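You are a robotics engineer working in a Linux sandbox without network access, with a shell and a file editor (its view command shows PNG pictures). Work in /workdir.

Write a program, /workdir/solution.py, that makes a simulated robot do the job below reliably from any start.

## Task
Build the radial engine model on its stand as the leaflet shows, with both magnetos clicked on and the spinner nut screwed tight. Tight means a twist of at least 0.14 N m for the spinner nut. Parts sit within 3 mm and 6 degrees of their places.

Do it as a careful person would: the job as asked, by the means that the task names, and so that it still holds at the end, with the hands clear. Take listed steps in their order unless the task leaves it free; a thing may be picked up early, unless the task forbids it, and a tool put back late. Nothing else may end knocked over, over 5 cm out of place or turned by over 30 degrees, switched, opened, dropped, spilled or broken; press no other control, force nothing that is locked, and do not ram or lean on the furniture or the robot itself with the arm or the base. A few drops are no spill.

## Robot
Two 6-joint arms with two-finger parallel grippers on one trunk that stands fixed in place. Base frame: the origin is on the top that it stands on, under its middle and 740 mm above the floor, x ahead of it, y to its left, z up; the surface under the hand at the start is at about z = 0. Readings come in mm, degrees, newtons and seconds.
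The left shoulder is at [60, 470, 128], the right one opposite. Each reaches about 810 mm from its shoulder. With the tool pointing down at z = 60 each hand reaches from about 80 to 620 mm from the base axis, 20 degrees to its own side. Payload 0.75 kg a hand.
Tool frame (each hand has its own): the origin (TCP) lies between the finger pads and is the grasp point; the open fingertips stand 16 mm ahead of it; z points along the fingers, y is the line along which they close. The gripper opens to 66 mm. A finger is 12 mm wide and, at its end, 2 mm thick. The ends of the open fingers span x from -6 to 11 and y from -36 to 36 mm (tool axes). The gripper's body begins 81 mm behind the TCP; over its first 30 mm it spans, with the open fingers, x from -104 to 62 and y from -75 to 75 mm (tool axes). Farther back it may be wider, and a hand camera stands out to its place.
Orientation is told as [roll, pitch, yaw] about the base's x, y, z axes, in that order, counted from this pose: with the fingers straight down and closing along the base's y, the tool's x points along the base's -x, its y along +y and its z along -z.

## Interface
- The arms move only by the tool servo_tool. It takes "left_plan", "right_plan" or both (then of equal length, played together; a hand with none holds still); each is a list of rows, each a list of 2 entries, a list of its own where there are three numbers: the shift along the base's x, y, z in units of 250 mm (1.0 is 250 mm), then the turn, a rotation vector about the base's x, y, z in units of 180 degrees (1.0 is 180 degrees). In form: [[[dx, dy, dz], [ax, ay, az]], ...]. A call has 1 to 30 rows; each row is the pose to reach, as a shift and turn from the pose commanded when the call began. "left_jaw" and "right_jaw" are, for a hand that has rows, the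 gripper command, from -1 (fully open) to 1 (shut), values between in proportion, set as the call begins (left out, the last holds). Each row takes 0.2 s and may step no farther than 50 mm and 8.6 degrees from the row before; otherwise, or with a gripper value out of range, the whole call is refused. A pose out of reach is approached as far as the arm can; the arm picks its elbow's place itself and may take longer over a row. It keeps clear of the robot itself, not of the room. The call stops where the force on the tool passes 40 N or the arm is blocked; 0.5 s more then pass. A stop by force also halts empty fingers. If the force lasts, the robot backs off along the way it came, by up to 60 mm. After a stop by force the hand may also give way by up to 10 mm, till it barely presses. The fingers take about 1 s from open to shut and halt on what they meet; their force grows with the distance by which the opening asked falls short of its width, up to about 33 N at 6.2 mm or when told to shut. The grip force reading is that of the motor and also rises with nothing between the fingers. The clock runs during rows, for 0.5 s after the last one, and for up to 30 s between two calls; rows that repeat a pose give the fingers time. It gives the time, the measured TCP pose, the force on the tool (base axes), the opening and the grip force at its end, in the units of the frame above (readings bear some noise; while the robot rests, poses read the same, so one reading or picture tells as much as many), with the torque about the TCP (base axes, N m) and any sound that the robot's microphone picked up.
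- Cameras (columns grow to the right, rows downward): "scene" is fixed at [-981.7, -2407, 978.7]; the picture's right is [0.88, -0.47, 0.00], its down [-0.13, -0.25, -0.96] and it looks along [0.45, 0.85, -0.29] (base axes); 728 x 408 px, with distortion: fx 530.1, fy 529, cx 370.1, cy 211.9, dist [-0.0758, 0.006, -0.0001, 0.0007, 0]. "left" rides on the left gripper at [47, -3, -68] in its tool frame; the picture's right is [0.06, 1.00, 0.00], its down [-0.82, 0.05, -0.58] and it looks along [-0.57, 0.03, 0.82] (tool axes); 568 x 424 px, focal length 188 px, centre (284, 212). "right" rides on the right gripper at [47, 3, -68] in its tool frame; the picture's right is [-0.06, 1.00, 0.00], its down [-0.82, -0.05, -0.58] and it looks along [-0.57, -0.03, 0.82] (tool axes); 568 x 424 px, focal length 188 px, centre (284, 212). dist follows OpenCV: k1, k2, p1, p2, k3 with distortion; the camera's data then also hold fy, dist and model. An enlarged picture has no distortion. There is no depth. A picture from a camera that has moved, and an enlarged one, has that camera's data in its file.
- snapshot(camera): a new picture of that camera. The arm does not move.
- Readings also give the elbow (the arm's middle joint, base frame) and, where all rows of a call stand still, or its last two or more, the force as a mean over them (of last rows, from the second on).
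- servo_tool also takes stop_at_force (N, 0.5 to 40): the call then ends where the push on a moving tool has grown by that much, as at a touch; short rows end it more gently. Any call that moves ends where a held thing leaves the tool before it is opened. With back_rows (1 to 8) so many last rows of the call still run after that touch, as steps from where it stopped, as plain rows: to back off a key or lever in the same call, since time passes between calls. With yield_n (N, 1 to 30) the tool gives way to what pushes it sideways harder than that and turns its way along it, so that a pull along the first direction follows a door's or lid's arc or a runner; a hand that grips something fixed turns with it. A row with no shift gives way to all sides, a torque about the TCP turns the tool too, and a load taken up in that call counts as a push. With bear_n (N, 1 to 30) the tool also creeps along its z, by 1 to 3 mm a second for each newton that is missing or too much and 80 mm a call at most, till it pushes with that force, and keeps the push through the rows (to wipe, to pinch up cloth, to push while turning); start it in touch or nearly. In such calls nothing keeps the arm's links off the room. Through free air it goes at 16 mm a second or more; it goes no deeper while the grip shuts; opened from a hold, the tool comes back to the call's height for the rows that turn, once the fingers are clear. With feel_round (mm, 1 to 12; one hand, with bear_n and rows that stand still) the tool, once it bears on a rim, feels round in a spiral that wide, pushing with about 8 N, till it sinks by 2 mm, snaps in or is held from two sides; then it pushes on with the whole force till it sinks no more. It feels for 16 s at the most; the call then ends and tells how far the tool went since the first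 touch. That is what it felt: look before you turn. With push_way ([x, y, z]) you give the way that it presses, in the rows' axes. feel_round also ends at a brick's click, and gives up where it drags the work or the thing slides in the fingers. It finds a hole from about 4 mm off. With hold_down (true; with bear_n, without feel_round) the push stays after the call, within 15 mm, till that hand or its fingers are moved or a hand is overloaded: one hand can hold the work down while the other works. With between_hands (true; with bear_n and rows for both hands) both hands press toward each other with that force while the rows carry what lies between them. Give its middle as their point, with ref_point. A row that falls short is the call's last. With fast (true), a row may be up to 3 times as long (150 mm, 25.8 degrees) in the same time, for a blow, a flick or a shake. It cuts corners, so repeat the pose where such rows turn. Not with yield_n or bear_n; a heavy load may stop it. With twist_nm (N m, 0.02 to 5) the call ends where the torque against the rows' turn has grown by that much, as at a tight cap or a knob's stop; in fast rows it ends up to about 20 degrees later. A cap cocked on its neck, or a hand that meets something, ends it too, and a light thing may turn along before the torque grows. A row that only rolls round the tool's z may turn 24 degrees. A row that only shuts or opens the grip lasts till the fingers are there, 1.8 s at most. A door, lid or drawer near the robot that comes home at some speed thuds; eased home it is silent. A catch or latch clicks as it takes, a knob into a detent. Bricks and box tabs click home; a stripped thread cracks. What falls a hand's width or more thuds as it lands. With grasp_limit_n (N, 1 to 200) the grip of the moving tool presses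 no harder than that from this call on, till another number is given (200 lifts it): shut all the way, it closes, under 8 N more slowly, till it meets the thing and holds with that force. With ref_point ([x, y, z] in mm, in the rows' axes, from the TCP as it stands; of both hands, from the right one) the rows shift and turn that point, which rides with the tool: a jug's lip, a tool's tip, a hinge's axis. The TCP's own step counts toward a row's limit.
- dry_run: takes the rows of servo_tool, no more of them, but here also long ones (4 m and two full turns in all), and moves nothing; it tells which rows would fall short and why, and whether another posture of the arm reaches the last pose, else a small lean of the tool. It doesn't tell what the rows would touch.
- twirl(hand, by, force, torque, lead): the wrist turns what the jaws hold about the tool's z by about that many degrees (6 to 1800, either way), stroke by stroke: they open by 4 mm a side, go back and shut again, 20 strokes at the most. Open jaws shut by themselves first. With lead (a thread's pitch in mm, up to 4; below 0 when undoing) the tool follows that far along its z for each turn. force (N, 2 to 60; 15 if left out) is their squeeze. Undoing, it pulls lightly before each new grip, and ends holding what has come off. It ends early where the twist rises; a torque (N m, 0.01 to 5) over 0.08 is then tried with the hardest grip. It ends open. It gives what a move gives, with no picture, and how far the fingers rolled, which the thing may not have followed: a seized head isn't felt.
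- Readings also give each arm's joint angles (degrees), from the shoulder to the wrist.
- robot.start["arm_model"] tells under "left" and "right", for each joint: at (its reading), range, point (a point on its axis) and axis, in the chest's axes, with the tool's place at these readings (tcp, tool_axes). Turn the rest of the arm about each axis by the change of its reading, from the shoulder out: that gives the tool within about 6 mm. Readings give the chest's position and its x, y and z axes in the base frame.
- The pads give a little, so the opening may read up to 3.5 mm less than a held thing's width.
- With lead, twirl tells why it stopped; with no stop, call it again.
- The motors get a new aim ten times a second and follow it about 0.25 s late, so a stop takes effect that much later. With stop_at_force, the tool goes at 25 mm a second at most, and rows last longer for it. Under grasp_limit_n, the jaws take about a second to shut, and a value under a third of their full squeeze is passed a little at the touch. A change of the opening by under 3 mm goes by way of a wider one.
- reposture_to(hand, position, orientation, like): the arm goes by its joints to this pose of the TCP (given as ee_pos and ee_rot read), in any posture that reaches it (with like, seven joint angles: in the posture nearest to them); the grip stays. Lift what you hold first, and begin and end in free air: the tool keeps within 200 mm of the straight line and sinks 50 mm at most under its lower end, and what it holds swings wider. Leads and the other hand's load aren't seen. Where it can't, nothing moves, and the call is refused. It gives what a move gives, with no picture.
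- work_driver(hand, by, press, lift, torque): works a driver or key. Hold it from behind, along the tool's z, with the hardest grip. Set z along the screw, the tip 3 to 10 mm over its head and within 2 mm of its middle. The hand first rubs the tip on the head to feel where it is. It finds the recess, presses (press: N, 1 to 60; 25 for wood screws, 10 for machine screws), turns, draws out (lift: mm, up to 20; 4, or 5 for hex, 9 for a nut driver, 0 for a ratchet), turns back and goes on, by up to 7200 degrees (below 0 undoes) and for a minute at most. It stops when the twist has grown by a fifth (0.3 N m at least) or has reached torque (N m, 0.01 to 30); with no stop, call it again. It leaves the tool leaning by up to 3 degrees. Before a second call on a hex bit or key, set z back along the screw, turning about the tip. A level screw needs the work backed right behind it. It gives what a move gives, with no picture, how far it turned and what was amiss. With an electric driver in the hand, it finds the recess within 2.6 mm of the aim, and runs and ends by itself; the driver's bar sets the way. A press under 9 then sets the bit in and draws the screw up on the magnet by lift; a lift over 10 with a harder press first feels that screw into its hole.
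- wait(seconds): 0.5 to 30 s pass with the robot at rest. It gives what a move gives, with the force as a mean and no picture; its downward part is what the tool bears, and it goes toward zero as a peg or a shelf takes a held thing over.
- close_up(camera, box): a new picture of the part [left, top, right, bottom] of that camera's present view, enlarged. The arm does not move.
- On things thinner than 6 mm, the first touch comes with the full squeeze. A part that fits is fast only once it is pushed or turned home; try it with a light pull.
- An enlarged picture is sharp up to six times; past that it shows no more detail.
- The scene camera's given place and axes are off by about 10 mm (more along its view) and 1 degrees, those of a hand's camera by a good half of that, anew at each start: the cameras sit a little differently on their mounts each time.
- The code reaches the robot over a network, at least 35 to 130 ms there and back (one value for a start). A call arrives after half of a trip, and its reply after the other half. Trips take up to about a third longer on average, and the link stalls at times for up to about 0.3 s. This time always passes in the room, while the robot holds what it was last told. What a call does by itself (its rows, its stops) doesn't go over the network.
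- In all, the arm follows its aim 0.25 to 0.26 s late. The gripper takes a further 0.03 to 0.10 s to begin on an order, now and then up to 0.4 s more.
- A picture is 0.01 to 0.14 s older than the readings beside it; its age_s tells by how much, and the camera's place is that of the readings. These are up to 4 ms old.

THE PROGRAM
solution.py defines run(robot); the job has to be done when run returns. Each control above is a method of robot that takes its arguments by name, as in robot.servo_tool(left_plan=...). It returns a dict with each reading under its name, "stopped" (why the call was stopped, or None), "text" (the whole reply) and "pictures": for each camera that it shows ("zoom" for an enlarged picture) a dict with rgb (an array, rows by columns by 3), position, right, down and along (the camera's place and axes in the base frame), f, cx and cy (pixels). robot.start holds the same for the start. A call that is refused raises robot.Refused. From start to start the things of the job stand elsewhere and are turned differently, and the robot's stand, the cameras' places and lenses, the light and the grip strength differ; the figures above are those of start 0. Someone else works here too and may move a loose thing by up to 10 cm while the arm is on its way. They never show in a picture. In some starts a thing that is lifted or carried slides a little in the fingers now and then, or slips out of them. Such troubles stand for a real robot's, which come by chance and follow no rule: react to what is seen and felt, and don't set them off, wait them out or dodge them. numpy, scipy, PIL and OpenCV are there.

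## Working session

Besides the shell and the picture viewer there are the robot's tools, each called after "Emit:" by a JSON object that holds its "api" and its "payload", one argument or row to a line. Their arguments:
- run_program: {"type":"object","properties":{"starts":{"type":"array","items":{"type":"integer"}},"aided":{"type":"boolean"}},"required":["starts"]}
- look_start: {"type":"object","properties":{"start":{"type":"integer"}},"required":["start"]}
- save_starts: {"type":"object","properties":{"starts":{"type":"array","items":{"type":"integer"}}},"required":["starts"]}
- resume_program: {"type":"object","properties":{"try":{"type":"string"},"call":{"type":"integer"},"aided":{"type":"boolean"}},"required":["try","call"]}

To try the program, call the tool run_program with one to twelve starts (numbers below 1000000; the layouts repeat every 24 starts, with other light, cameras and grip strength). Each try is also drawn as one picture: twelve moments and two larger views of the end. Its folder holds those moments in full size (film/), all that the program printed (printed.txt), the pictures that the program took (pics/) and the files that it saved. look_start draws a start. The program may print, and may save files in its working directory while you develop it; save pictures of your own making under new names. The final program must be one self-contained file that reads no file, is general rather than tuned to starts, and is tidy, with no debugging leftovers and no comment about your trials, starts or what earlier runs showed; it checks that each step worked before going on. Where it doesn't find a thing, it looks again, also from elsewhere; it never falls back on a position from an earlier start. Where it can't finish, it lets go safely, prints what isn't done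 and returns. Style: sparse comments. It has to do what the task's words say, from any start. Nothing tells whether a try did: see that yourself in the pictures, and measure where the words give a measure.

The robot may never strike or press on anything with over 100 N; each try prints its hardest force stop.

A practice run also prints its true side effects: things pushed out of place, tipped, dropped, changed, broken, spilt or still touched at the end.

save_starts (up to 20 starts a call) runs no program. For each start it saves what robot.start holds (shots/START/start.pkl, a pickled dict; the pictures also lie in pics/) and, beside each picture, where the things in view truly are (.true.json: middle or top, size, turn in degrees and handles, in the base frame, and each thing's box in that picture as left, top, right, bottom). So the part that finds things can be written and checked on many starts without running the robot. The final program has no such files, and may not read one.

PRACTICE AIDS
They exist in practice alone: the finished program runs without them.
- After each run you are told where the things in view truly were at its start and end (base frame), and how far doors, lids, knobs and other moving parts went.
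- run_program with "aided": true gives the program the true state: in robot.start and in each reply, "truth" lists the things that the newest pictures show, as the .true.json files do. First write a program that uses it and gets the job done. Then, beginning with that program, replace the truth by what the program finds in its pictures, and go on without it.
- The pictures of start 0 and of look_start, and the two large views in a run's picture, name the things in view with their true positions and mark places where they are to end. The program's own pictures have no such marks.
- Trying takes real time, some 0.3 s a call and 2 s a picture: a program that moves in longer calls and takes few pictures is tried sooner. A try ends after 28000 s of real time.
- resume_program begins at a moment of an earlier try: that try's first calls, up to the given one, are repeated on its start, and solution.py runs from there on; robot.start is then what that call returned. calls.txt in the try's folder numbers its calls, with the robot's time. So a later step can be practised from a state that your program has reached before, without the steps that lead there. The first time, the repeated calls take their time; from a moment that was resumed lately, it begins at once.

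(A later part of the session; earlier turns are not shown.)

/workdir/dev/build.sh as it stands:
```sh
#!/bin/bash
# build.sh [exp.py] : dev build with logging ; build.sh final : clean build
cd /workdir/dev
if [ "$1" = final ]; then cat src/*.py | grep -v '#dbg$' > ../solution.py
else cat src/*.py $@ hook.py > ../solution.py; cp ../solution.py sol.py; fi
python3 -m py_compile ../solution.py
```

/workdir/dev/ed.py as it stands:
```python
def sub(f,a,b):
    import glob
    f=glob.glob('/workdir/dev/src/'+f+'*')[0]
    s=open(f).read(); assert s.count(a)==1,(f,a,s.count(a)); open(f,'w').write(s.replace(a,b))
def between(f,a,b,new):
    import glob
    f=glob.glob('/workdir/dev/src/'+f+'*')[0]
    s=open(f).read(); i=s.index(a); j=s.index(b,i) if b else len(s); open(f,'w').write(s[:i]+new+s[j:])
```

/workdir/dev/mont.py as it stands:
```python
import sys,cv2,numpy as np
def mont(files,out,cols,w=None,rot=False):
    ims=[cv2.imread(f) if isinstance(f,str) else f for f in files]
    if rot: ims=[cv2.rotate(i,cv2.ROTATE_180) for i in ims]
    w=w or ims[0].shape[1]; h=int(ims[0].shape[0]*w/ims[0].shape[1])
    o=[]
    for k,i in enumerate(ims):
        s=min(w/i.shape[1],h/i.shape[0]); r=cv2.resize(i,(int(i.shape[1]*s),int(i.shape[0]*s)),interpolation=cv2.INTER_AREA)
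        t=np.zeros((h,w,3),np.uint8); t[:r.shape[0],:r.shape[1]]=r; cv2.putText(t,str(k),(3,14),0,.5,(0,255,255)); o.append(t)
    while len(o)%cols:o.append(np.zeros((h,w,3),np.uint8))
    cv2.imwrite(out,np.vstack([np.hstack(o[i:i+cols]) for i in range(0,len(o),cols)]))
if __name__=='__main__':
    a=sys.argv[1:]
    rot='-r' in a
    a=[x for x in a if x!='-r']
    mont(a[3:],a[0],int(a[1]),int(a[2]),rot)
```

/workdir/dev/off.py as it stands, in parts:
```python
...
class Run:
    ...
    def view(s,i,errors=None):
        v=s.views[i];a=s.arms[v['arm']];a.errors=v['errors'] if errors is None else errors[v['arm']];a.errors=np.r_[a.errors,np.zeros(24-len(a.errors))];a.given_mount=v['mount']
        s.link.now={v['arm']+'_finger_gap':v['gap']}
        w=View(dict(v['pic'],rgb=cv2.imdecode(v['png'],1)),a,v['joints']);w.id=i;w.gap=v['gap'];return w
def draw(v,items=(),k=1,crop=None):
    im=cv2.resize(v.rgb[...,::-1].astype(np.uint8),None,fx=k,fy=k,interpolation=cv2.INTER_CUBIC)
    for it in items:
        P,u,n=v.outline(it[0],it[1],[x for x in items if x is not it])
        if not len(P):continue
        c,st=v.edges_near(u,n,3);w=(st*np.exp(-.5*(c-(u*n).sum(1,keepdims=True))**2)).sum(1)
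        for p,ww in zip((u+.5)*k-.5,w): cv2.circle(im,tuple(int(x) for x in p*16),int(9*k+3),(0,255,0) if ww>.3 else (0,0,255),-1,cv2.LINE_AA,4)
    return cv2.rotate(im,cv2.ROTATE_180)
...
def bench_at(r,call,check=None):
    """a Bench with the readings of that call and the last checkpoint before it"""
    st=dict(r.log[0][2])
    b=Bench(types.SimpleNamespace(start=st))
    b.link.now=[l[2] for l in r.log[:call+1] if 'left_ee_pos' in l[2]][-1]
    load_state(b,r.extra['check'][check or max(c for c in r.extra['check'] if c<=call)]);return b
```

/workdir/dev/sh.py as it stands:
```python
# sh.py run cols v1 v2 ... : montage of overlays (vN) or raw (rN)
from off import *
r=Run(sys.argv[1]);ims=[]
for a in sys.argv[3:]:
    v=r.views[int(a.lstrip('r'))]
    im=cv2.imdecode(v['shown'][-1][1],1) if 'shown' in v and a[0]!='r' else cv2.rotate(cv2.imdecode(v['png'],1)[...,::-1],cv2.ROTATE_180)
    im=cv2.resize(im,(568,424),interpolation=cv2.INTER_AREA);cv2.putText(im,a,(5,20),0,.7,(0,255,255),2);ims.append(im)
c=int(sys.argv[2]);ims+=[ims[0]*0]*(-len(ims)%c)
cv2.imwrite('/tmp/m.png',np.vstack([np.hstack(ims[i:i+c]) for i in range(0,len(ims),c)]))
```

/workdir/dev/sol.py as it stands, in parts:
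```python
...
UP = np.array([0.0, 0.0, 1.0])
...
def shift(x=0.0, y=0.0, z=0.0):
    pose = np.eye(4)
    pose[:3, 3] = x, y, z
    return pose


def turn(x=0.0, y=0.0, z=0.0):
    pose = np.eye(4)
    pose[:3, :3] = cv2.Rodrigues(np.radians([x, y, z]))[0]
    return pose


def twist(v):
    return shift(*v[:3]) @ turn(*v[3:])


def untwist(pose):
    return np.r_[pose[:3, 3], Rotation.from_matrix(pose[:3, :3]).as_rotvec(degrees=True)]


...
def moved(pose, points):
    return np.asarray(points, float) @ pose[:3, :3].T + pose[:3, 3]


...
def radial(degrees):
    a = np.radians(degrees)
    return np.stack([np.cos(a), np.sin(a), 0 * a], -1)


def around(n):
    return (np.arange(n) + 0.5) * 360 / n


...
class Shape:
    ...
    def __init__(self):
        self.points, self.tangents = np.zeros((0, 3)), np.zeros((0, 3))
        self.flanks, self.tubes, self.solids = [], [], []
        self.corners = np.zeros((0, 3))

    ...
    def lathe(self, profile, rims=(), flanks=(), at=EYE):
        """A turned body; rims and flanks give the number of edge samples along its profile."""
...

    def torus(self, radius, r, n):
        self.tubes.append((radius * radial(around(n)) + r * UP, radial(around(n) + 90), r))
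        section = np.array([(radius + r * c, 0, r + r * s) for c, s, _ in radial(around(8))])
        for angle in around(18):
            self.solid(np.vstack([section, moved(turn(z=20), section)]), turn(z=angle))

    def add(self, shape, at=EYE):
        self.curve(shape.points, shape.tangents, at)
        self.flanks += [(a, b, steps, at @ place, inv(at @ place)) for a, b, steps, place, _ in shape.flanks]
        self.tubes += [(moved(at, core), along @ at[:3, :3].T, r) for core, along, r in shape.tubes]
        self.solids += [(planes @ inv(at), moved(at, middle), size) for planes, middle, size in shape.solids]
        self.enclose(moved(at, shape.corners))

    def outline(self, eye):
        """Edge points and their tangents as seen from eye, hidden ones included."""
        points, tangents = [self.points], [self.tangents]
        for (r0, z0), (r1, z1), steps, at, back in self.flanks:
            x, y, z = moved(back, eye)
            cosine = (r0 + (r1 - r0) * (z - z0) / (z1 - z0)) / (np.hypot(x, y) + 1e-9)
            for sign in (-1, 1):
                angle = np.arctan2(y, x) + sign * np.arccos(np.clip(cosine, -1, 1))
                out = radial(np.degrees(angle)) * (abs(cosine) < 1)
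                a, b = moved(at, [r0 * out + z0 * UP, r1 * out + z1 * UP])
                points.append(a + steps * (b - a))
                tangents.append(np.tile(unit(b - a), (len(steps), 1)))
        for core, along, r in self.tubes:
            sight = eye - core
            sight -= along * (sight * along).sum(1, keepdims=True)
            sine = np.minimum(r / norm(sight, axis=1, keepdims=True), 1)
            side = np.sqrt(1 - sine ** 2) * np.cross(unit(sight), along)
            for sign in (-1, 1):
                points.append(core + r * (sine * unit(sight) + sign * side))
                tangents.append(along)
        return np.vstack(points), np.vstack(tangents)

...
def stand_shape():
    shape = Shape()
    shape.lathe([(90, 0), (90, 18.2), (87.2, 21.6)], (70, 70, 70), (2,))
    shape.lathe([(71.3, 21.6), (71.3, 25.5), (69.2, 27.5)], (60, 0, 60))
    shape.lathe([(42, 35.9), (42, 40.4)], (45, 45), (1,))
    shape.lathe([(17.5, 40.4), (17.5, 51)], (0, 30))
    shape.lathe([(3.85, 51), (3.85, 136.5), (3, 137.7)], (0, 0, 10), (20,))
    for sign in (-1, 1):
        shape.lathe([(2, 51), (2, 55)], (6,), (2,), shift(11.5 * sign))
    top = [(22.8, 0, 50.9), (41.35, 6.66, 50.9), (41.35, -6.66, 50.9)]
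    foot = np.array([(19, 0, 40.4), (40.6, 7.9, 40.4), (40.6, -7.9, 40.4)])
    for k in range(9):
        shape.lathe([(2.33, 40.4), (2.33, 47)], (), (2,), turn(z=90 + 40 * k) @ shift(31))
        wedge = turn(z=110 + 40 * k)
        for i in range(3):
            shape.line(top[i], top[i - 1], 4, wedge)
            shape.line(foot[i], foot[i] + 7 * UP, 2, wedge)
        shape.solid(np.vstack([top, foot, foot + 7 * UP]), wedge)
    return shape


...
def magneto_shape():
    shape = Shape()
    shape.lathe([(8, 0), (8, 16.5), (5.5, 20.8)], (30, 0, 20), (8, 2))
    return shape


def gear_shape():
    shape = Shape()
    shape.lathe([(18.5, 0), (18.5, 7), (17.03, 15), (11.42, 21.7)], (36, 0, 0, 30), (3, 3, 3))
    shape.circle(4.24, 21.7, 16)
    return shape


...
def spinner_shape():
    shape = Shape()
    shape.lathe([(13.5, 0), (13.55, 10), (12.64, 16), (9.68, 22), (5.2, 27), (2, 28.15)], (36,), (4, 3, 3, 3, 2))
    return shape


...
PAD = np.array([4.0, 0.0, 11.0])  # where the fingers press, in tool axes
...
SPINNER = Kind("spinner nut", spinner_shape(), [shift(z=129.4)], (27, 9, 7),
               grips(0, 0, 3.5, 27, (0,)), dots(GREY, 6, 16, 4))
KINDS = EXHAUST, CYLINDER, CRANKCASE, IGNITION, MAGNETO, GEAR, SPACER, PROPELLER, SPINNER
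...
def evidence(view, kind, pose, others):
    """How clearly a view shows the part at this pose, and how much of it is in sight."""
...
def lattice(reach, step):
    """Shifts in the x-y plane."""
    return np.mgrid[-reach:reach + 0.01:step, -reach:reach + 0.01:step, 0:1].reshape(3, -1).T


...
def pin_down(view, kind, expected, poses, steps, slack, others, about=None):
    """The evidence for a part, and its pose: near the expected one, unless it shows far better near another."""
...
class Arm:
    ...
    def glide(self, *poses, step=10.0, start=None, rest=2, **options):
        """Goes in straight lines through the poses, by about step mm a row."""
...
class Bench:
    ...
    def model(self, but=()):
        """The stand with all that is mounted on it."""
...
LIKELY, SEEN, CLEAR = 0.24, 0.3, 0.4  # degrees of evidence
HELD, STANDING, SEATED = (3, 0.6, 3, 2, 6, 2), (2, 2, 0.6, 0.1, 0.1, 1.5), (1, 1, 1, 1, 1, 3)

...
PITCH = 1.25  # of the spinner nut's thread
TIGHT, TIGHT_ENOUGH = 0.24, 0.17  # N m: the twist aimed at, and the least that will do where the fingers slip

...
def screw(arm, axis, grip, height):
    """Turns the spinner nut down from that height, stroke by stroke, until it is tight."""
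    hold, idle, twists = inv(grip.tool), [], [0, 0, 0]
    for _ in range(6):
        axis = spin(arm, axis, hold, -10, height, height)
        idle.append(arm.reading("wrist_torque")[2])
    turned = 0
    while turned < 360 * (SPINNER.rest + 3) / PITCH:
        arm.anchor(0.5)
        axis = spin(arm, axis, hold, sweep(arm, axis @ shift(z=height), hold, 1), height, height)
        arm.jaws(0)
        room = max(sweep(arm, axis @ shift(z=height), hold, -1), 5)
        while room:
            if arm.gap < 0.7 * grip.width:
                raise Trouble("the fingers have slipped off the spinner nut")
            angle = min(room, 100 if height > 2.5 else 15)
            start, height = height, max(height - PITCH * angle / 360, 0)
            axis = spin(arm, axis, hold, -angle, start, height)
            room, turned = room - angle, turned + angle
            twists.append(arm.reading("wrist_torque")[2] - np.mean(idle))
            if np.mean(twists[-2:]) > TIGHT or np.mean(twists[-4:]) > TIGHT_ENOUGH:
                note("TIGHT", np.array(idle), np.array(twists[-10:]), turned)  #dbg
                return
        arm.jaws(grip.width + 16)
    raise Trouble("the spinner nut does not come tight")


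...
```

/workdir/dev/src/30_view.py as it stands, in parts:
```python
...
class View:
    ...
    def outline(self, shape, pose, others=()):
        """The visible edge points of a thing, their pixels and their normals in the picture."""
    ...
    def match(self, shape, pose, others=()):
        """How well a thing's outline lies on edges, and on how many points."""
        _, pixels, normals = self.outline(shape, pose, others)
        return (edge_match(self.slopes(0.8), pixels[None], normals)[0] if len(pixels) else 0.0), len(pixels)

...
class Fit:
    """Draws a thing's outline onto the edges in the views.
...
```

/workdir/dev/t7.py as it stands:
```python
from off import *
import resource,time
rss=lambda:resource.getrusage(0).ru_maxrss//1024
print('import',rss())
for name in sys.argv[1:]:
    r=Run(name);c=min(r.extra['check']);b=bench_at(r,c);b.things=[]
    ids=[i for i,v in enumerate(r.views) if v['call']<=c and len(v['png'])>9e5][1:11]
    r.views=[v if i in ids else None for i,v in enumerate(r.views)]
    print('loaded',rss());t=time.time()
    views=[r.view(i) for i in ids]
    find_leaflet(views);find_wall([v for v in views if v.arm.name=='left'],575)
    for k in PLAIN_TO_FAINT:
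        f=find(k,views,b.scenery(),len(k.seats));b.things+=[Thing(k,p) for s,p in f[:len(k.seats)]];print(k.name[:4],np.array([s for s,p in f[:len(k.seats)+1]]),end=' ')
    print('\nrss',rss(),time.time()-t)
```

View /tmp/m.png

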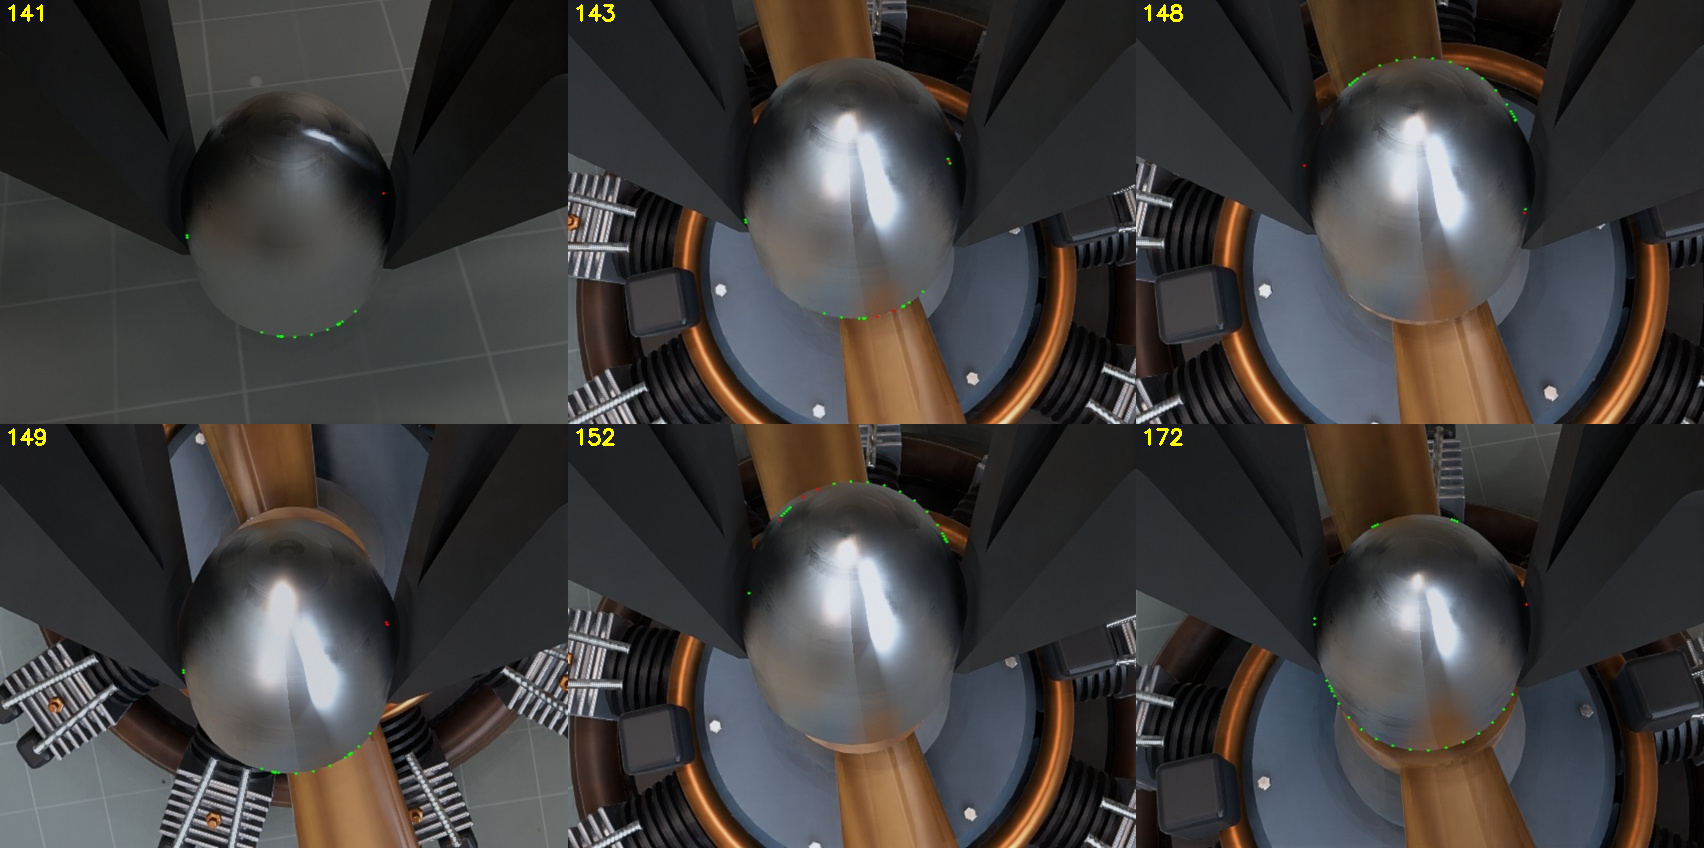

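```bash
cd /workdir/dev; cat > /tmp/e.py <<'EOF'
from ed import *
sub('20','self.flanks, self.tubes, self.solids = [], [], []','self.flanks, self.bends, self.tubes, self.solids = [], [], [], []')
sub('20','''    def torus(self''','''    def dome(self, profile, rims, flanks):
        """A turned body with a rounded profile, whose bends show only where they are its outline."""
        self.lathe(profile, rims, flanks)
        self.bends.append((np.array([r * radial(around(36)) + z * UP for r, z in profile]), radial(around(36) + 90)))

    def torus(self''')
sub('20','''        self.tubes += [''','''        self.bends += [(moved(at, rings), along @ at[:3, :3].T) for rings, along in shape.bends]
        self.tubes += [''')
sub('20','''        for core, along, r in self.tubes:''','''        for rings, along in self.bends:
            facing = (np.cross(along, rings[1:] - rings[:-1]) * (eye - rings[1:])).sum(2) > 0
            ring, k = np.nonzero(facing[1:] != facing[:-1])
            points.append(rings[ring + 1, k])
            tangents.append(along[k])
        for core, along, r in self.tubes:''')
sub('25','shape.lathe([(8, 0), (8, 16.5)','shape.dome([(8, 0), (8, 16.5)')
sub('25','shape.lathe([(18.5, 0)','shape.dome([(18.5, 0)')
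sub('25','shape.lathe([(13.5, 0)','shape.dome([(13.5, 0)')
EOF
PYTHONPATH=. python3 /tmp/e.py; ./build.sh; python3 t7.py 025_start29 025_start37
cat > t8.py <<'EOF'
# re-track a held round part through its recorded views, starting from the upright pose
from off import *
import re
ims=[]
for name in sys.argv[2:]:
    r=Run(name);hold=None;print(name)
    for l in open(r.dir+'/notes.txt'):
        if 'PICK' in l: hold=None
        m=re.match(r'\[c(\d+) v(\d+) t\d+\]   held (\D+) [\d.]+ (\S+) \[(.*)\]',l)
        if not m or not m[3].startswith(sys.argv[1]):continue
        kind=[k for k in KINDS if k.name==m[3]][0];b=bench_at(r,int(m[1]));view=r.view(int(m[2]));p0=r.views[int(m[2])]['shown'][-1][0]
        others=[(b.model(),b.stand)];about=view.tool@shift(*PAD)
        if hold is None: hold=inv(view.tool)@about@inv(twist(np.array(m[5].split(),float)))@inv(about)@p0
        expected=view.tool@hold
        tilts = [(0, pitch) for pitch in range(-30, 31, 3)] + list(itertools.product((-16, -8, 8, 16), range(-12, 13, 6)))
        poses = [about @ turn(*tilt) @ inv(about) @ expected for tilt in tilts]
        s0=evidence(view,kind,Fit([view],kind.shape,expected,HELD,(5,3,2,1.5),others,about).pose,others)
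        score, pose = pin_down(view, kind, expected, poses, lattice(7, 0.5) @ about[:3, [0, 2, 1]].T, HELD, others, about)
        print(m[2],m[4],'%.2f %d %.2f'%(*s0,score),untwist(inv(about)@pose@inv(expected)@about).round(1));hold=inv(view.tool)@pose
        ims.append(draw(view,[(kind.shape,pose)]))
ims=ims[:6];cv2.imwrite('/tmp/m.png',np.vstack([np.hstack(ims[:3]),np.hstack(ims[3:6])]))
EOF
python3 t8.py spinner 025_start37 025_start27 025_start29 025_start39 025_start43
```

```text
import 98
loaded 173
[c-1 v-1 t0] leaflet [530.69  80.61   1.07  -0.13   0.01   0.41] 0.86
[c-1 v-1 t0] wall 0.76 [641 643]
exha [0.86] cyli [0.54 0.53 0.51 0.51 0.51 0.49 0.49 0.48 0.47 0.18] fron [0.58 0.06] igni [0.5  0.07] prop [0.67] magn [0.74 0.73] bras [0.76 0.14] gear [0.59 0.14] spin [0.48 0.27] 
rss 331 26.070178985595703
loaded 347
[c-1 v-1 t0] leaflet [533.1   82.16   1.25   0.13   0.12   0.29] 0.87
[c-1 v-1 t0] wall 0.63 [647 649 651 653]
exha [0.83] cyli [0.53 0.51 0.5  0.5  0.48 0.48 0.48 0.47 0.45 0.22] fron [0.64 0.07] igni [0.61] prop [0.66 0.08] magn [0.75 0.69] bras [0.67 0.07] gear [0.56 0.17] spin [0.39 0.27] 
rss 393 38.00952196121216
025_start37
141 0.78 0.44 47 0.44 [ 0.7 -0.3  1.1  0.4 -4.3  0. ]
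143 0.52 0.49 44 0.49 [-0.6 -0.1  0.4 -0.7  5.5  0. ]
145 0.64 0.53 45 0.53 [-0.1  0.1  0.2  0.5  0.7  0. ]
146 0.62 0.52 45 0.52 [ 0.  -0.  -0.1 -0.2 -0.7  0. ]
148 0.67 0.51 41 0.51 [-0.4  0.1  0.8 -0.3  2.4  0. ]
149 0.81 0.69 42 0.69 [ 0.1  0.  -0.2  0.3 -0.8 -0. ]
152 0.59 0.50 46 0.50 [ 0.7 -0.2 -1.3  0.1 -3.2  0. ]
155 0.51 0.65 43 0.65 [-0.5  0.1  1.3  0.   2.7 -0. ]
157 0.59 0.59 40 0.59 [-0.2  0.1  0.2  0.  -2.  -0. ]
158 0.77 0.53 43 0.53 [ 0.4 -0.1 -0.3 -0.5 -6.  -0.1]
161 0.62 0.50 44 0.50 [ 0.4  0.  -0.8  0.7 -1.3  0.1]
164 0.83 0.55 43 0.55 [-0.3 -0.1  0.7 -0.6  0.9 -0. ]
167 0.51 0.51 44 0.51 [ 0.2  0.1 -0.4  0.5 -0.3  0.1]
170 0.76 0.72 44 0.72 [ 0.   0.  -0.   0.2 -0.2  0. ]
172 0.85 0.73 44 0.73 [ 0.1 -0.  -0.2 -0.  -0.9 -0. ]
025_start27
156 0.75 0.70 51 0.70 [-0.2 -0.   1.6  0.4  1.5 -0. ]
158 0.84 0.67 53 0.67 [ 0.3 -0.1 -0.5 -0.6 -0.9  0. ]
160 0.73 0.57 51 0.57 [-0.2  0.   0.3 -0.2 -0.   0. ]
025_start29
146 0.63 0.47 47 0.47 [ 0.2 -0.1  1.5 -0.4 -0.5  0. ]
148 0.50 0.36 47 0.36 [ 0.1 -0.  -0.2 -0.1 -0.2  0. ]
150 0.50 0.41 47 0.56 [ 0.4 -0.   0.1  0.4 -4.1  0. ]
025_start39
168 0.52 0.41 46 0.41 [ 0.4 -0.2  1.6 -0.4 -1.6  0. ]
170 0.71 0.61 46 0.61 [-0.5  0.1  0.7 -0.2  1.6 -0. ]
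172 0.73 0.68 46 0.68 [-0.2  0.1  0.5 -0.9 -3.1 -0.1]
025_start43
154 0.72 0.67 48 0.67 [ 0.6 -0.1  1.1  0.4  0.5  0. ]
156 0.77 0.70 47 0.70 [ 0.  -0.  -0.1 -0.3 -0.4  0. ]
158 0.81 0.64 47 0.64 [-0.2  0.   0.1  0.1  0.8 -0. ]
```

View /tmp/m.png

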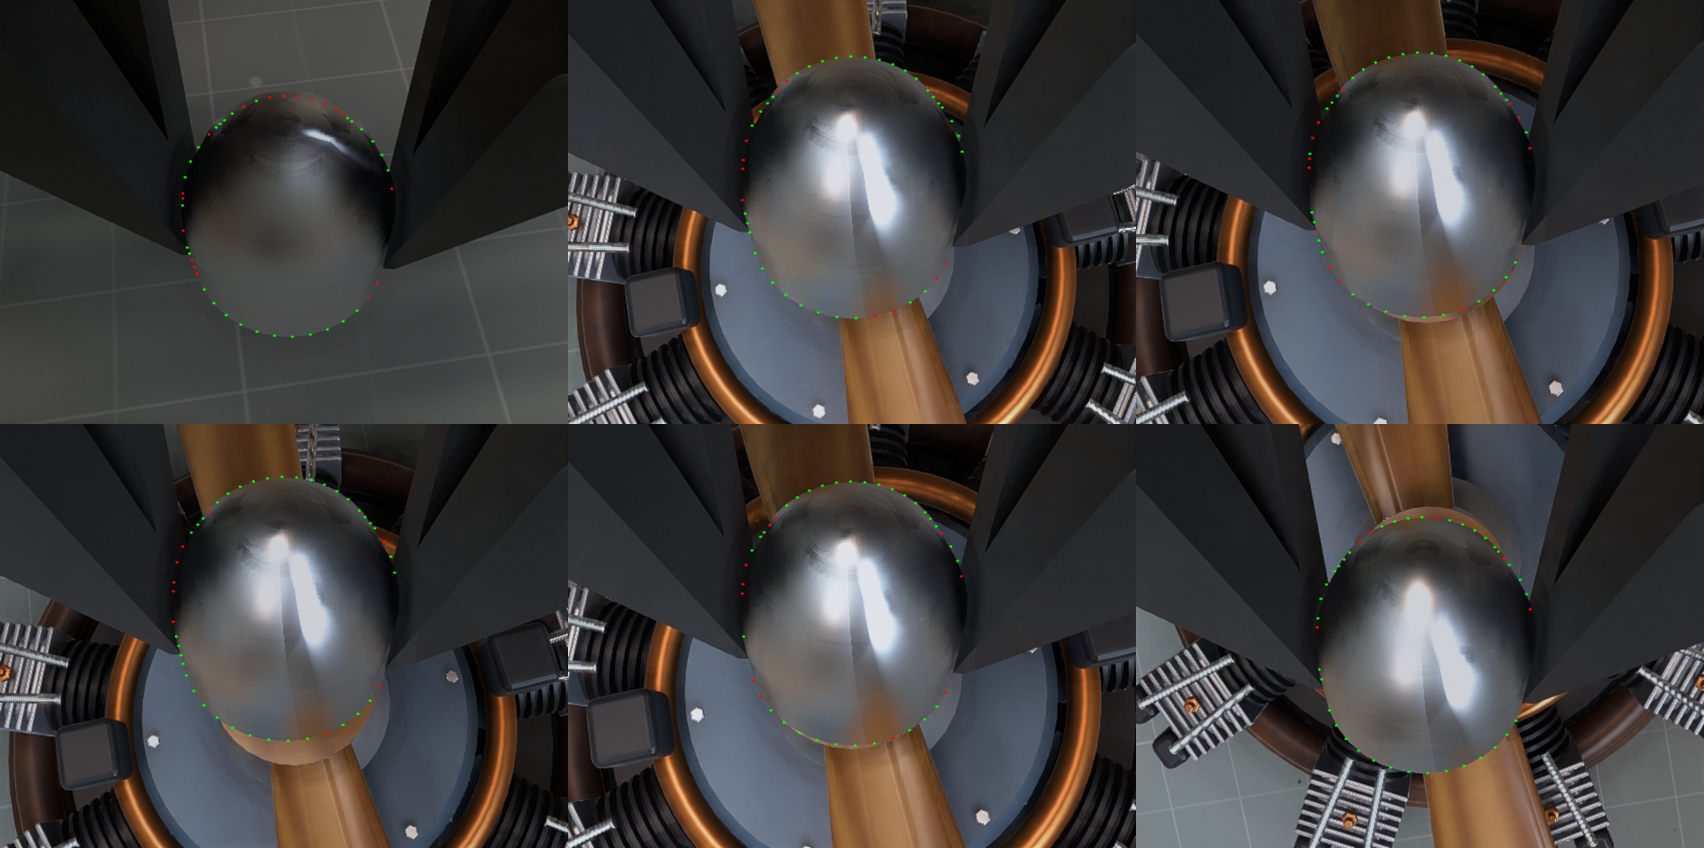

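```bash
cd /workdir/dev; python3 t8.py magn 025_start37 025_start39 | cut -c1-70;  python3 t8.py gear 025_start37 025_start39 025_start29; grep -E "turn|TIGHT" ../runs/025_start39/notes.txt | tail -14 | cut -c1-170;  grep -hE "TIGHT" ../runs/025_start*/notes.txt | cut -c1-220
```

```text
025_start37
110 0.85 0.81 45 0.81 [ 0.1 -0.3  0.2  0.1 -0.1 -0. ]
112 0.57 0.61 29 0.61 [-0.1  0.   0.1 -0.1 -0.5  0. ]
115 0.84 0.88 60 0.88 [ 0.4 -0.6  0.6 -0.3 -0.2 -0.1]
117 0.28 0.27 62 0.27 [ 0.  -0.  -0.1  0.2  0.5  0.1]
025_start39
125 0.66 0.66 50 0.66 [-0.4 -1.4  2.   0.4  0.2  0.1]
127 0.35 0.59 16 0.59 [ 0.1 -0.1 -0.1  0.2 -1.3 -0.1]
129 0.78 0.52 23 0.52 [ 1.3 -0.  -1.9  1.9  0.2 -0.6]
132 0.73 0.73 52 0.73 [ 0.1 -1.5  0.8  0.1  0.1  0.2]
134 0.70 0.65 52 0.65 [ 0.1  0.  -0.  -0.   0.1  0. ]
025_start37
120 0.58 0.53 88 0.53 [ 0.5 -0.4  0.1  0.2  0.1  0. ]
121 0.71 0.62 89 0.62 [ 0.2  0.  -0.3 -0.3 -0.2 -0. ]
123 0.62 0.58 64 0.58 [-0.  -0.   0.1  0.   0.   0. ]
025_start39
137 0.53 0.51 88 0.51 [ 0.3 -0.2  0.1  0.3  0.   0. ]
138 0.72 0.59 88 0.59 [ 0.1  0.  -0.  -0.1  0.1 -0. ]
140 0.66 0.61 67 0.61 [-0.   0.   0.1 -0.1  0.  -0. ]
025_start29
128 0.74 0.67 90 0.67 [ 0.2 -0.1  0.5 -0.   0.7  0. ]
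129 0.70 0.63 90 0.63 [ 0.1  0.  -0.3 -0.  -0.4  0. ]
131 0.68 0.64 74 0.64 [-0.   0.1  0.1  0.  -0.1 -0. ]
[c713 v174 t1762]   turn -15 0.87 [ 0.12 -0.05  1.06  0.06 -0.15  0.21] [-0.06 -0.02  0.11] 25.50 0.44
[c714 v174 t1764]   turn -15 0.82 [-0.09 -0.02  0.96  0.14 -0.09  0.38] [-0.13  0.04  0.06] 25.60 0.60
[c715 v174 t1765]   turn -15 0.77 [-0.14  0.21  1.06  0.22  0.07  0.26] [0.19 0.12 0.1 ] 25.60 0.52
[c716 v174 t1767]   turn -10 0.73 [0.06 0.04 0.99 0.04 0.02 0.26] [-0.18 -0.07  0.1 ] 25.60 0.55
[c719 v174 t1780]   turn 295 0.73 [-1.   -0.74  0.39  0.35  0.13 -0.02] [ 0.09  0.05 -0.1 ] 42.60 -0.52
[c721 v174 t1783]   turn -15 0.68 [-0.35  0.19  0.55  0.55 -0.2   0.3 ] [ 0.03 -0.16  0.11] 25.50 0.45
[c722 v174 t1785]   turn -15 0.63 [-0.37  0.4   0.17  0.71 -0.14  0.3 ] [-0.04 -0.06  0.08] 25.50 0.46
[c723 v174 t1786]   turn -15 0.57 [-0.34  0.67  0.29  0.75 -0.12  0.21] [-0.13 -0.21  0.12] 25.50 0.44
[c724 v174 t1788]   turn -15 0.52 [-0.7   0.43  0.21  0.85  0.12  0.21] [-0.1  -0.09  0.09] 25.50 0.43
[c725 v174 t1789]   turn -15 0.47 [-0.32  0.39  0.33  0.86  0.25  0.21] [0.12 0.02 0.11] 25.50 0.41
[c726 v174 t1791]   turn -15 0.42 [0.5  0.46 0.33 0.68 0.5  0.5 ] [-0.01  0.    0.16] 24.90 0.57
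[c727 v174 t1792]   turn -15 0.37 [0.84 0.07 0.2  0.4  0.52 0.99] [ 0.04 -0.03  0.32] 24.90 1.06
[c728 v174 t1794]   turn -15 0.31 [1.73 0.13 0.55 0.14 0.38 1.17] [-0.23 -0.06  0.39] 25.30 1.22
[c728 v174 t1794] TIGHT [0.08 0.07 0.09 0.07 0.06 0.08] [0.02 0.02 0.03 0.   0.04 0.01 0.03 0.08 0.24 0.32] 1890
[c688 v162 t1592] TIGHT [0.05 0.12 0.09 0.07 0.08 0.06] [0.03 0.03 0.04 0.   0.01 0.04 0.2  0.21 0.06 0.24] 1905
[c681 v152 t1665] TIGHT [0.05 0.07 0.07 0.06 0.05 0.02] [0.04 0.05 0.09 0.07 0.02 0.02 0.06 0.1  0.21 0.3 ] 1875
[c697 v174 t1581] TIGHT [0.06 0.11 0.08 0.05 0.04 0.09] [ 0.06  0.05  0.05  0.02  0.04  0.07 -0.    0.06  0.22  0.41] 1875
[c728 v174 t1794] TIGHT [0.08 0.07 0.09 0.07 0.06 0.08] [0.02 0.02 0.03 0.   0.04 0.01 0.03 0.08 0.24 0.32] 1890
[c686 v160 t1685] TIGHT [0.02 0.07 0.08 0.09 0.05 0.09] [0.03 0.02 0.02 0.   0.02 0.01 0.13 0.23 0.21 0.28] 1890
```

View /tmp/m.png

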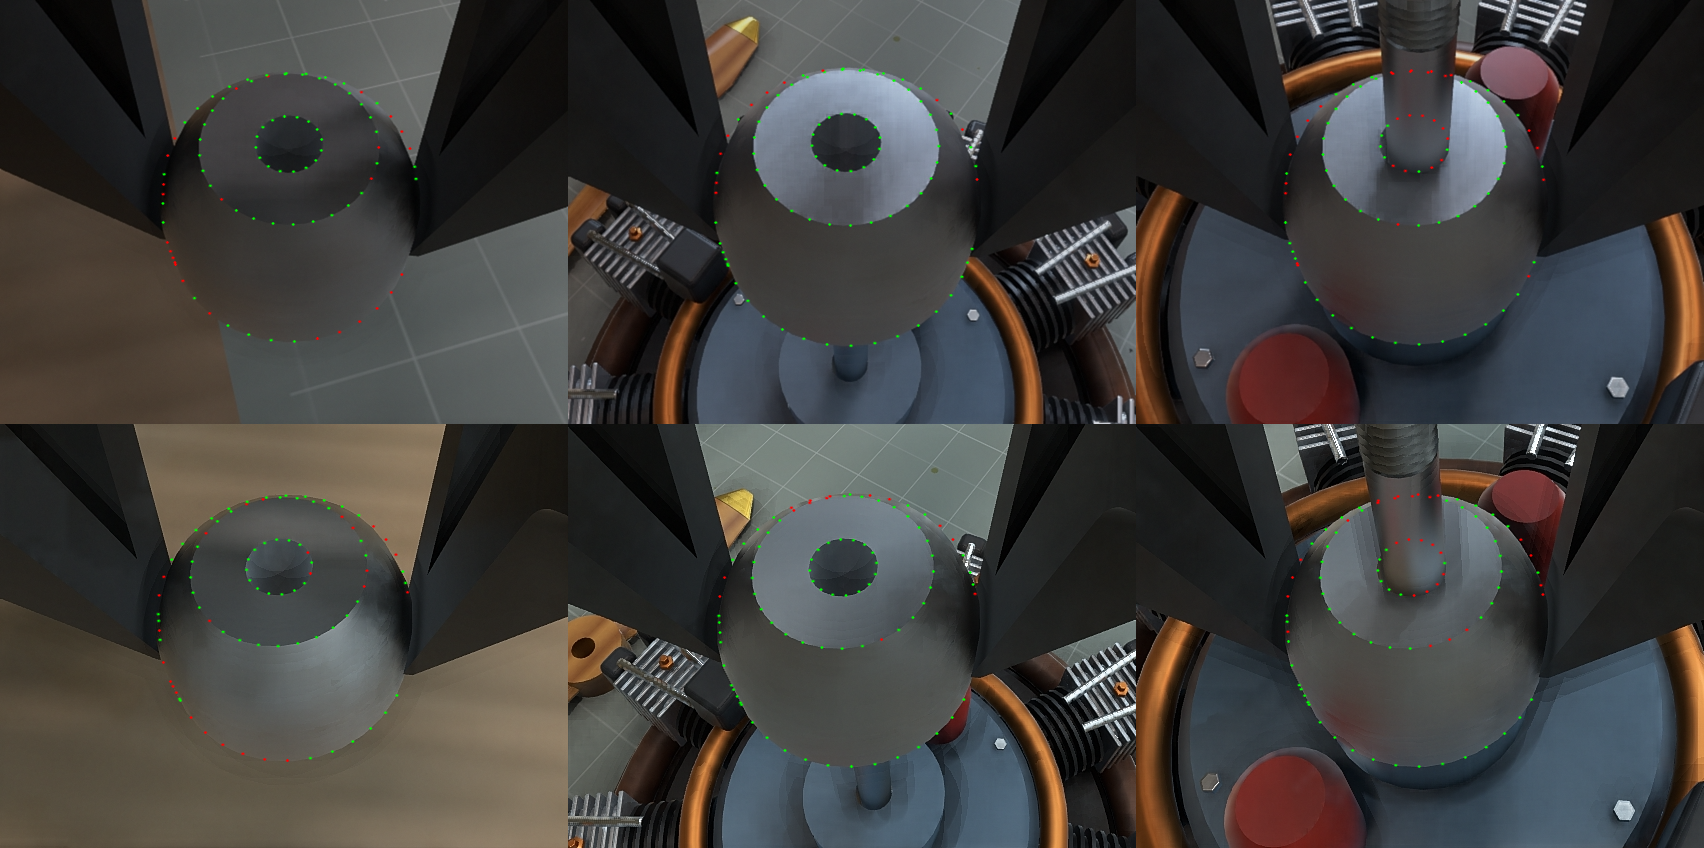

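```bash
cd /workdir/dev; cat > /tmp/e.py <<'EOF'
from ed import *
sub('25','(18.5, 7), (17.03, 15)','(18.3, 7), (16.3, 15)')
sub('70','''    score, pose = pin_down(view, kind, expected, poses, lattice(7, 0.5) @ about[:3, [0, 2, 1]].T, HELD, others, about)
''','''    slack = HELD_NUT if kind is SPINNER else HELD
    score, pose = pin_down(view, kind, expected, poses, lattice(7, 0.5) @ about[:3, [0, 2, 1]].T, slack, others, about)
''')
sub('70','''HELD, STANDING, SEATED = (3, 0.6, 3, 2, 6, 2), (2, 2, 0.6, 0.1, 0.1, 1.5), (1, 1, 1, 1, 1, 3)''','''HELD, HELD_NUT = (3, 0.6, 3, 2, 6, 2), (3, 0.6, 1.5, 1, 1.5, 2)
STANDING, SEATED = (2, 2, 0.6, 0.1, 0.1, 1.5), (1, 1, 1, 1, 1, 3)''')
sub('40','''        for k in range(9):
            miss''','''        if norm(untwist(inv(goal) @ self.pose())[3:]) > 4:
            self.glide(shift(z=12) @ goal)
        for k in range(9):
            miss''')
sub('80','TIGHT, TIGHT_ENOUGH = 0.24, 0.17','TIGHT, TIGHT_ENOUGH = 0.22, 0.17')
sub('80','''100 if height > 2.5 else 15)''','''100 if height > 2.5 else 12 if max(twists[-2:]) < TIGHT / 2 else 6)''')
sub('80','twists = inv(grip.tool), [], [0, 0, 0]','twists = inv(grip.tool), [], [0] * 4')
sub('80','twists[-4:]','twists[-5:]')
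EOF
PYTHONPATH=. python3 /tmp/e.py; ./build.sh; python3 t8.py gear 025_start37 025_start39 025_start29; awk '/PICK ignition/{p=1} /PICK magneto/{p=0} p' ../runs/025_start39/notes.txt | grep -v settle | cut -c1-150
```

```text
025_start37
120 0.58 0.54 87 0.54 [ 0.6 -0.3 -0.4 -0.  -0.3 -0. ]
121 0.71 0.63 86 0.63 [ 0.1  0.   0.1 -0.1  0.3  0. ]
123 0.62 0.54 70 0.54 [ 0.2 -0.  -1.2 -0.  -0.8  0. ]
025_start39
137 0.53 0.51 89 0.51 [ 0.6 -0.3 -1.   0.1 -0.9  0. ]
138 0.72 0.59 87 0.59 [-0.1  0.2  1.  -0.2  1.  -0. ]
140 0.66 0.58 75 0.58 [ 0.3 -0.2 -1.4  0.1 -0.7  0. ]
025_start29
128 0.74 0.67 88 0.67 [ 0.3 -0.1  0.2 -0.   0.5  0. ]
129 0.70 0.63 90 0.63 [ 0.1  0.  -0.7 -0.2 -0.8 -0. ]
131 0.68 0.59 79 0.59 [ 0.1  0.1 -0.5 -0.  -0.3 -0. ]
[c377 v102 t948] PICK ignition ring 2.35 right 0.31 [ 207.53 -199.68] 
[c380 v103 t957]   lying ignition ring 0.75 [ 0.49 -1.12 -1.24 -0.   -0.09 -0.34]
[c384 v103 t968]   grasp [-0.52 -0.19  0.01  0.05 -0.17  0.07] [-0.1   0.17  0.34 -0.17  0.02  0.06] 12.80 30.9
[c386 v104 t970]   held ignition ring 12.80 0.80 [ 1.36 -1.27 -1.65 -0.1  -1.22 -0.08]
[c386 v104 t970] DELIVER 1.44 [336.8   42.16  59.4 ]
[c389 v105 t979]   stand (0.40758383, 882) 0.68 [-1.67 -1.17 -0.87  0.05  0.01  0.16]
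[c392 v106 t985]   held ignition ring 12.80 0.73 [ 0.35 -0.06 -1.06 -0.3  -0.99 -0.37]
[c393 v107 t985]   stand (0.46737015, 629) 0.68 [ 0.07  0.09 -0.34  0.01 -0.02 -0.06]
[c397 v107 t1002]   lower -3.00 [ 0.04 -0.86  2.01 -0.23 -0.23 -0.24] [-0.7  0.2  7.3] 12.80
[c398 v108 t1002]   held ignition ring 12.80 0.63 [-0.19 -0.03  0.3   0.02  0.44 -0.08]
[c398 v108 t1002]   down ignition ring 2.09 [ 0.14 -0.82  2.09 -0.67 -0.22 -0.16]
[c402 v109 t1008]   seated ignition ring 0.61 [-1.04  0.41  0.44 -0.5  -0.16  5.18]
[c402 v109 t1008] TROUBLE the ignition ring does not sit right
[c402 v109 t1008] PICK ignition ring 0.71 left 0.00 [335.31  42.72] 
[c406 v110 t1022]   lying ignition ring 0.60 [-2.35 -0.58  0.09 -0.06 -0.12  0.25]
[c411 v110 t1038]   grasp [ 0.59  0.81 -0.26 -0.21  0.12  0.01] [ 0.36  0.08  0.38  0.   -0.07  0.12] 12.70 31.0
[c413 v111 t1041]   held ignition ring 12.70 0.71 [-0.22 -0.16 -0.17  0.29  0.55  0.03]
[c413 v111 t1041] DELIVER 0.34 [335.72  43.76  59.4 ]
[c415 v112 t1043]   stand (0.35397464, 845) 0.70 [ 2.06  1.01  0.41  0.2  -0.    0.09]
[c418 v113 t1048]   held ignition ring 12.70 0.57 [ 0.19 -0.01 -0.2  -0.4   0.16  0.19]
[c419 v114 t1048]   stand (0.33128777, 582) 0.68 [-0.11 -0.07  0.47  0.16 -0.01  0.06]
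[c422 v114 t1059]   lower -3.00 [-1.36  0.07  0.11 -0.1   0.23 -0.16] [ 1.7 -2.3 10.8] 12.70
[c423 v115 t1059]   held ignition ring 12.70 0.53 [ 0.29 -0.08 -0.47 -0.36  0.1  -0.24]
[c423 v115 t1059]   down ignition ring 0.49 [-1.14  0.39  0.49 -0.   -0.13  0.08]
[c427 v116 t1066]   seated ignition ring 0.59 [ 0.98  1.49 -0.14 -0.3  -0.58 -4.39]
[c427 v116 t1066] TROUBLE the ignition ring does not sit right
[c427 v116 t1066] PICK ignition ring 1.04 left 0.31 [335.17  42.78] 
[c429 v117 t1069]   lying ignition ring 0.63 [ 0.12  0.25  0.58  0.12  0.01 -0.2 ]
[c433 v117 t1080]   grasp [-1.59  0.82 -0.78  0.17 -0.22 -0.27] [-1.27  1.01  0.35 -0.06 -0.13 -0.37] 12.80 31.5
[c435 v118 t1083]   held ignition ring 12.80 0.66 [-0.19 -0.67 -0.02  0.71  0.44 -0.04]
[c435 v118 t1083] DELIVER 0.39 [336.67  41.81  59.4 ]
[c437 v119 t1086]   stand (0.36519426, 947) 0.68 [-0.    0.04  0.26  0.24 -0.03 -0.02]
[c440 v120 t1091]   held ignition ring 12.80 0.62 [-0.24  0.03  0.53 -0.12 -0.19  0.1 ]
[c441 v121 t1091]   stand (0.36048335, 673) 0.69 [ 0.04 -0.1   0.2   0.09 -0.04  0.02]
[c444 v121 t1104]   lower -3.00 [-0.99 -1.01 -0.37 -0.25  0.3  -0.02] [-0.5 -0.9  7.6] 12.80
[c445 v122 t1104]   held ignition ring 12.80 0.63 [ 0.38  0.03 -0.45  0.23  0.06 -0.2 ]
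[c445 v122 t1104]   down ignition ring -0.05 [-0.9  -0.54 -0.05 -0.19  0.56  0.13]
[c449 v123 t1110]   seated ignition ring 0.62 [-0.16 -0.25  0.41  0.52  0.09 -0.09]
```

```bash
cd /workdir/dev; python3 sh.py 025_start39 3 r108 r109 r115 r116 r122 r123; grep -h "seated ignition" ../runs/02[45]*/notes.txt | cut -c1-110
```

```text
[c400 v109 t714]   seated ignition ring (0.5567244746831415, 83) [ 0.13 -0.22 -0.82  1.65  0.81  1.52]
[c454 v127 t864]   seated ignition ring (0.596174418926239, 109) [ 0.14 -0.55 -0.47 -0.84  2.37 -0.62]
[c405 v114 t715]   seated ignition ring (0.6668906407592915, 72) [-0.27 -0.29 -0.31  1.55 -0.48 -0.24]
[c398 v111 t716]   seated ignition ring (0.5962936569960945, 91) [ 0.38 -0.67 -0.48  0.29 -0.65  0.61]
[c370 v106 t671]   seated ignition ring (0.5180058327228901, 102) [-0.46  1.21  0.02  0.48  2.66 -0.08]
[c408 v117 t916]   seated ignition ring 0.54 [ 0.15 -0.02  0.24  0.14 -2.15  0.82]
[c446 v116 t1055]   seated ignition ring 0.72 [-1.08  0.61 -0.47  1.41 -0.3   0.05]
[c383 v108 t826]   seated ignition ring 0.56 [ 0.45 -0.88  0.09  0.01 -0.31  0.3 ]
[c402 v109 t1008]   seated ignition ring 0.61 [-1.04  0.41  0.44 -0.5  -0.16  5.18]
[c427 v116 t1066]   seated ignition ring 0.59 [ 0.98  1.49 -0.14 -0.3  -0.58 -4.39]
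[c449 v123 t1110]   seated ignition ring 0.62 [-0.16 -0.25  0.41  0.52  0.09 -0.09]
[c450 v124 t1076]   seated ignition ring 0.59 [ 0.04 -1.01 -0.6   1.7   0.89  1.56]
```

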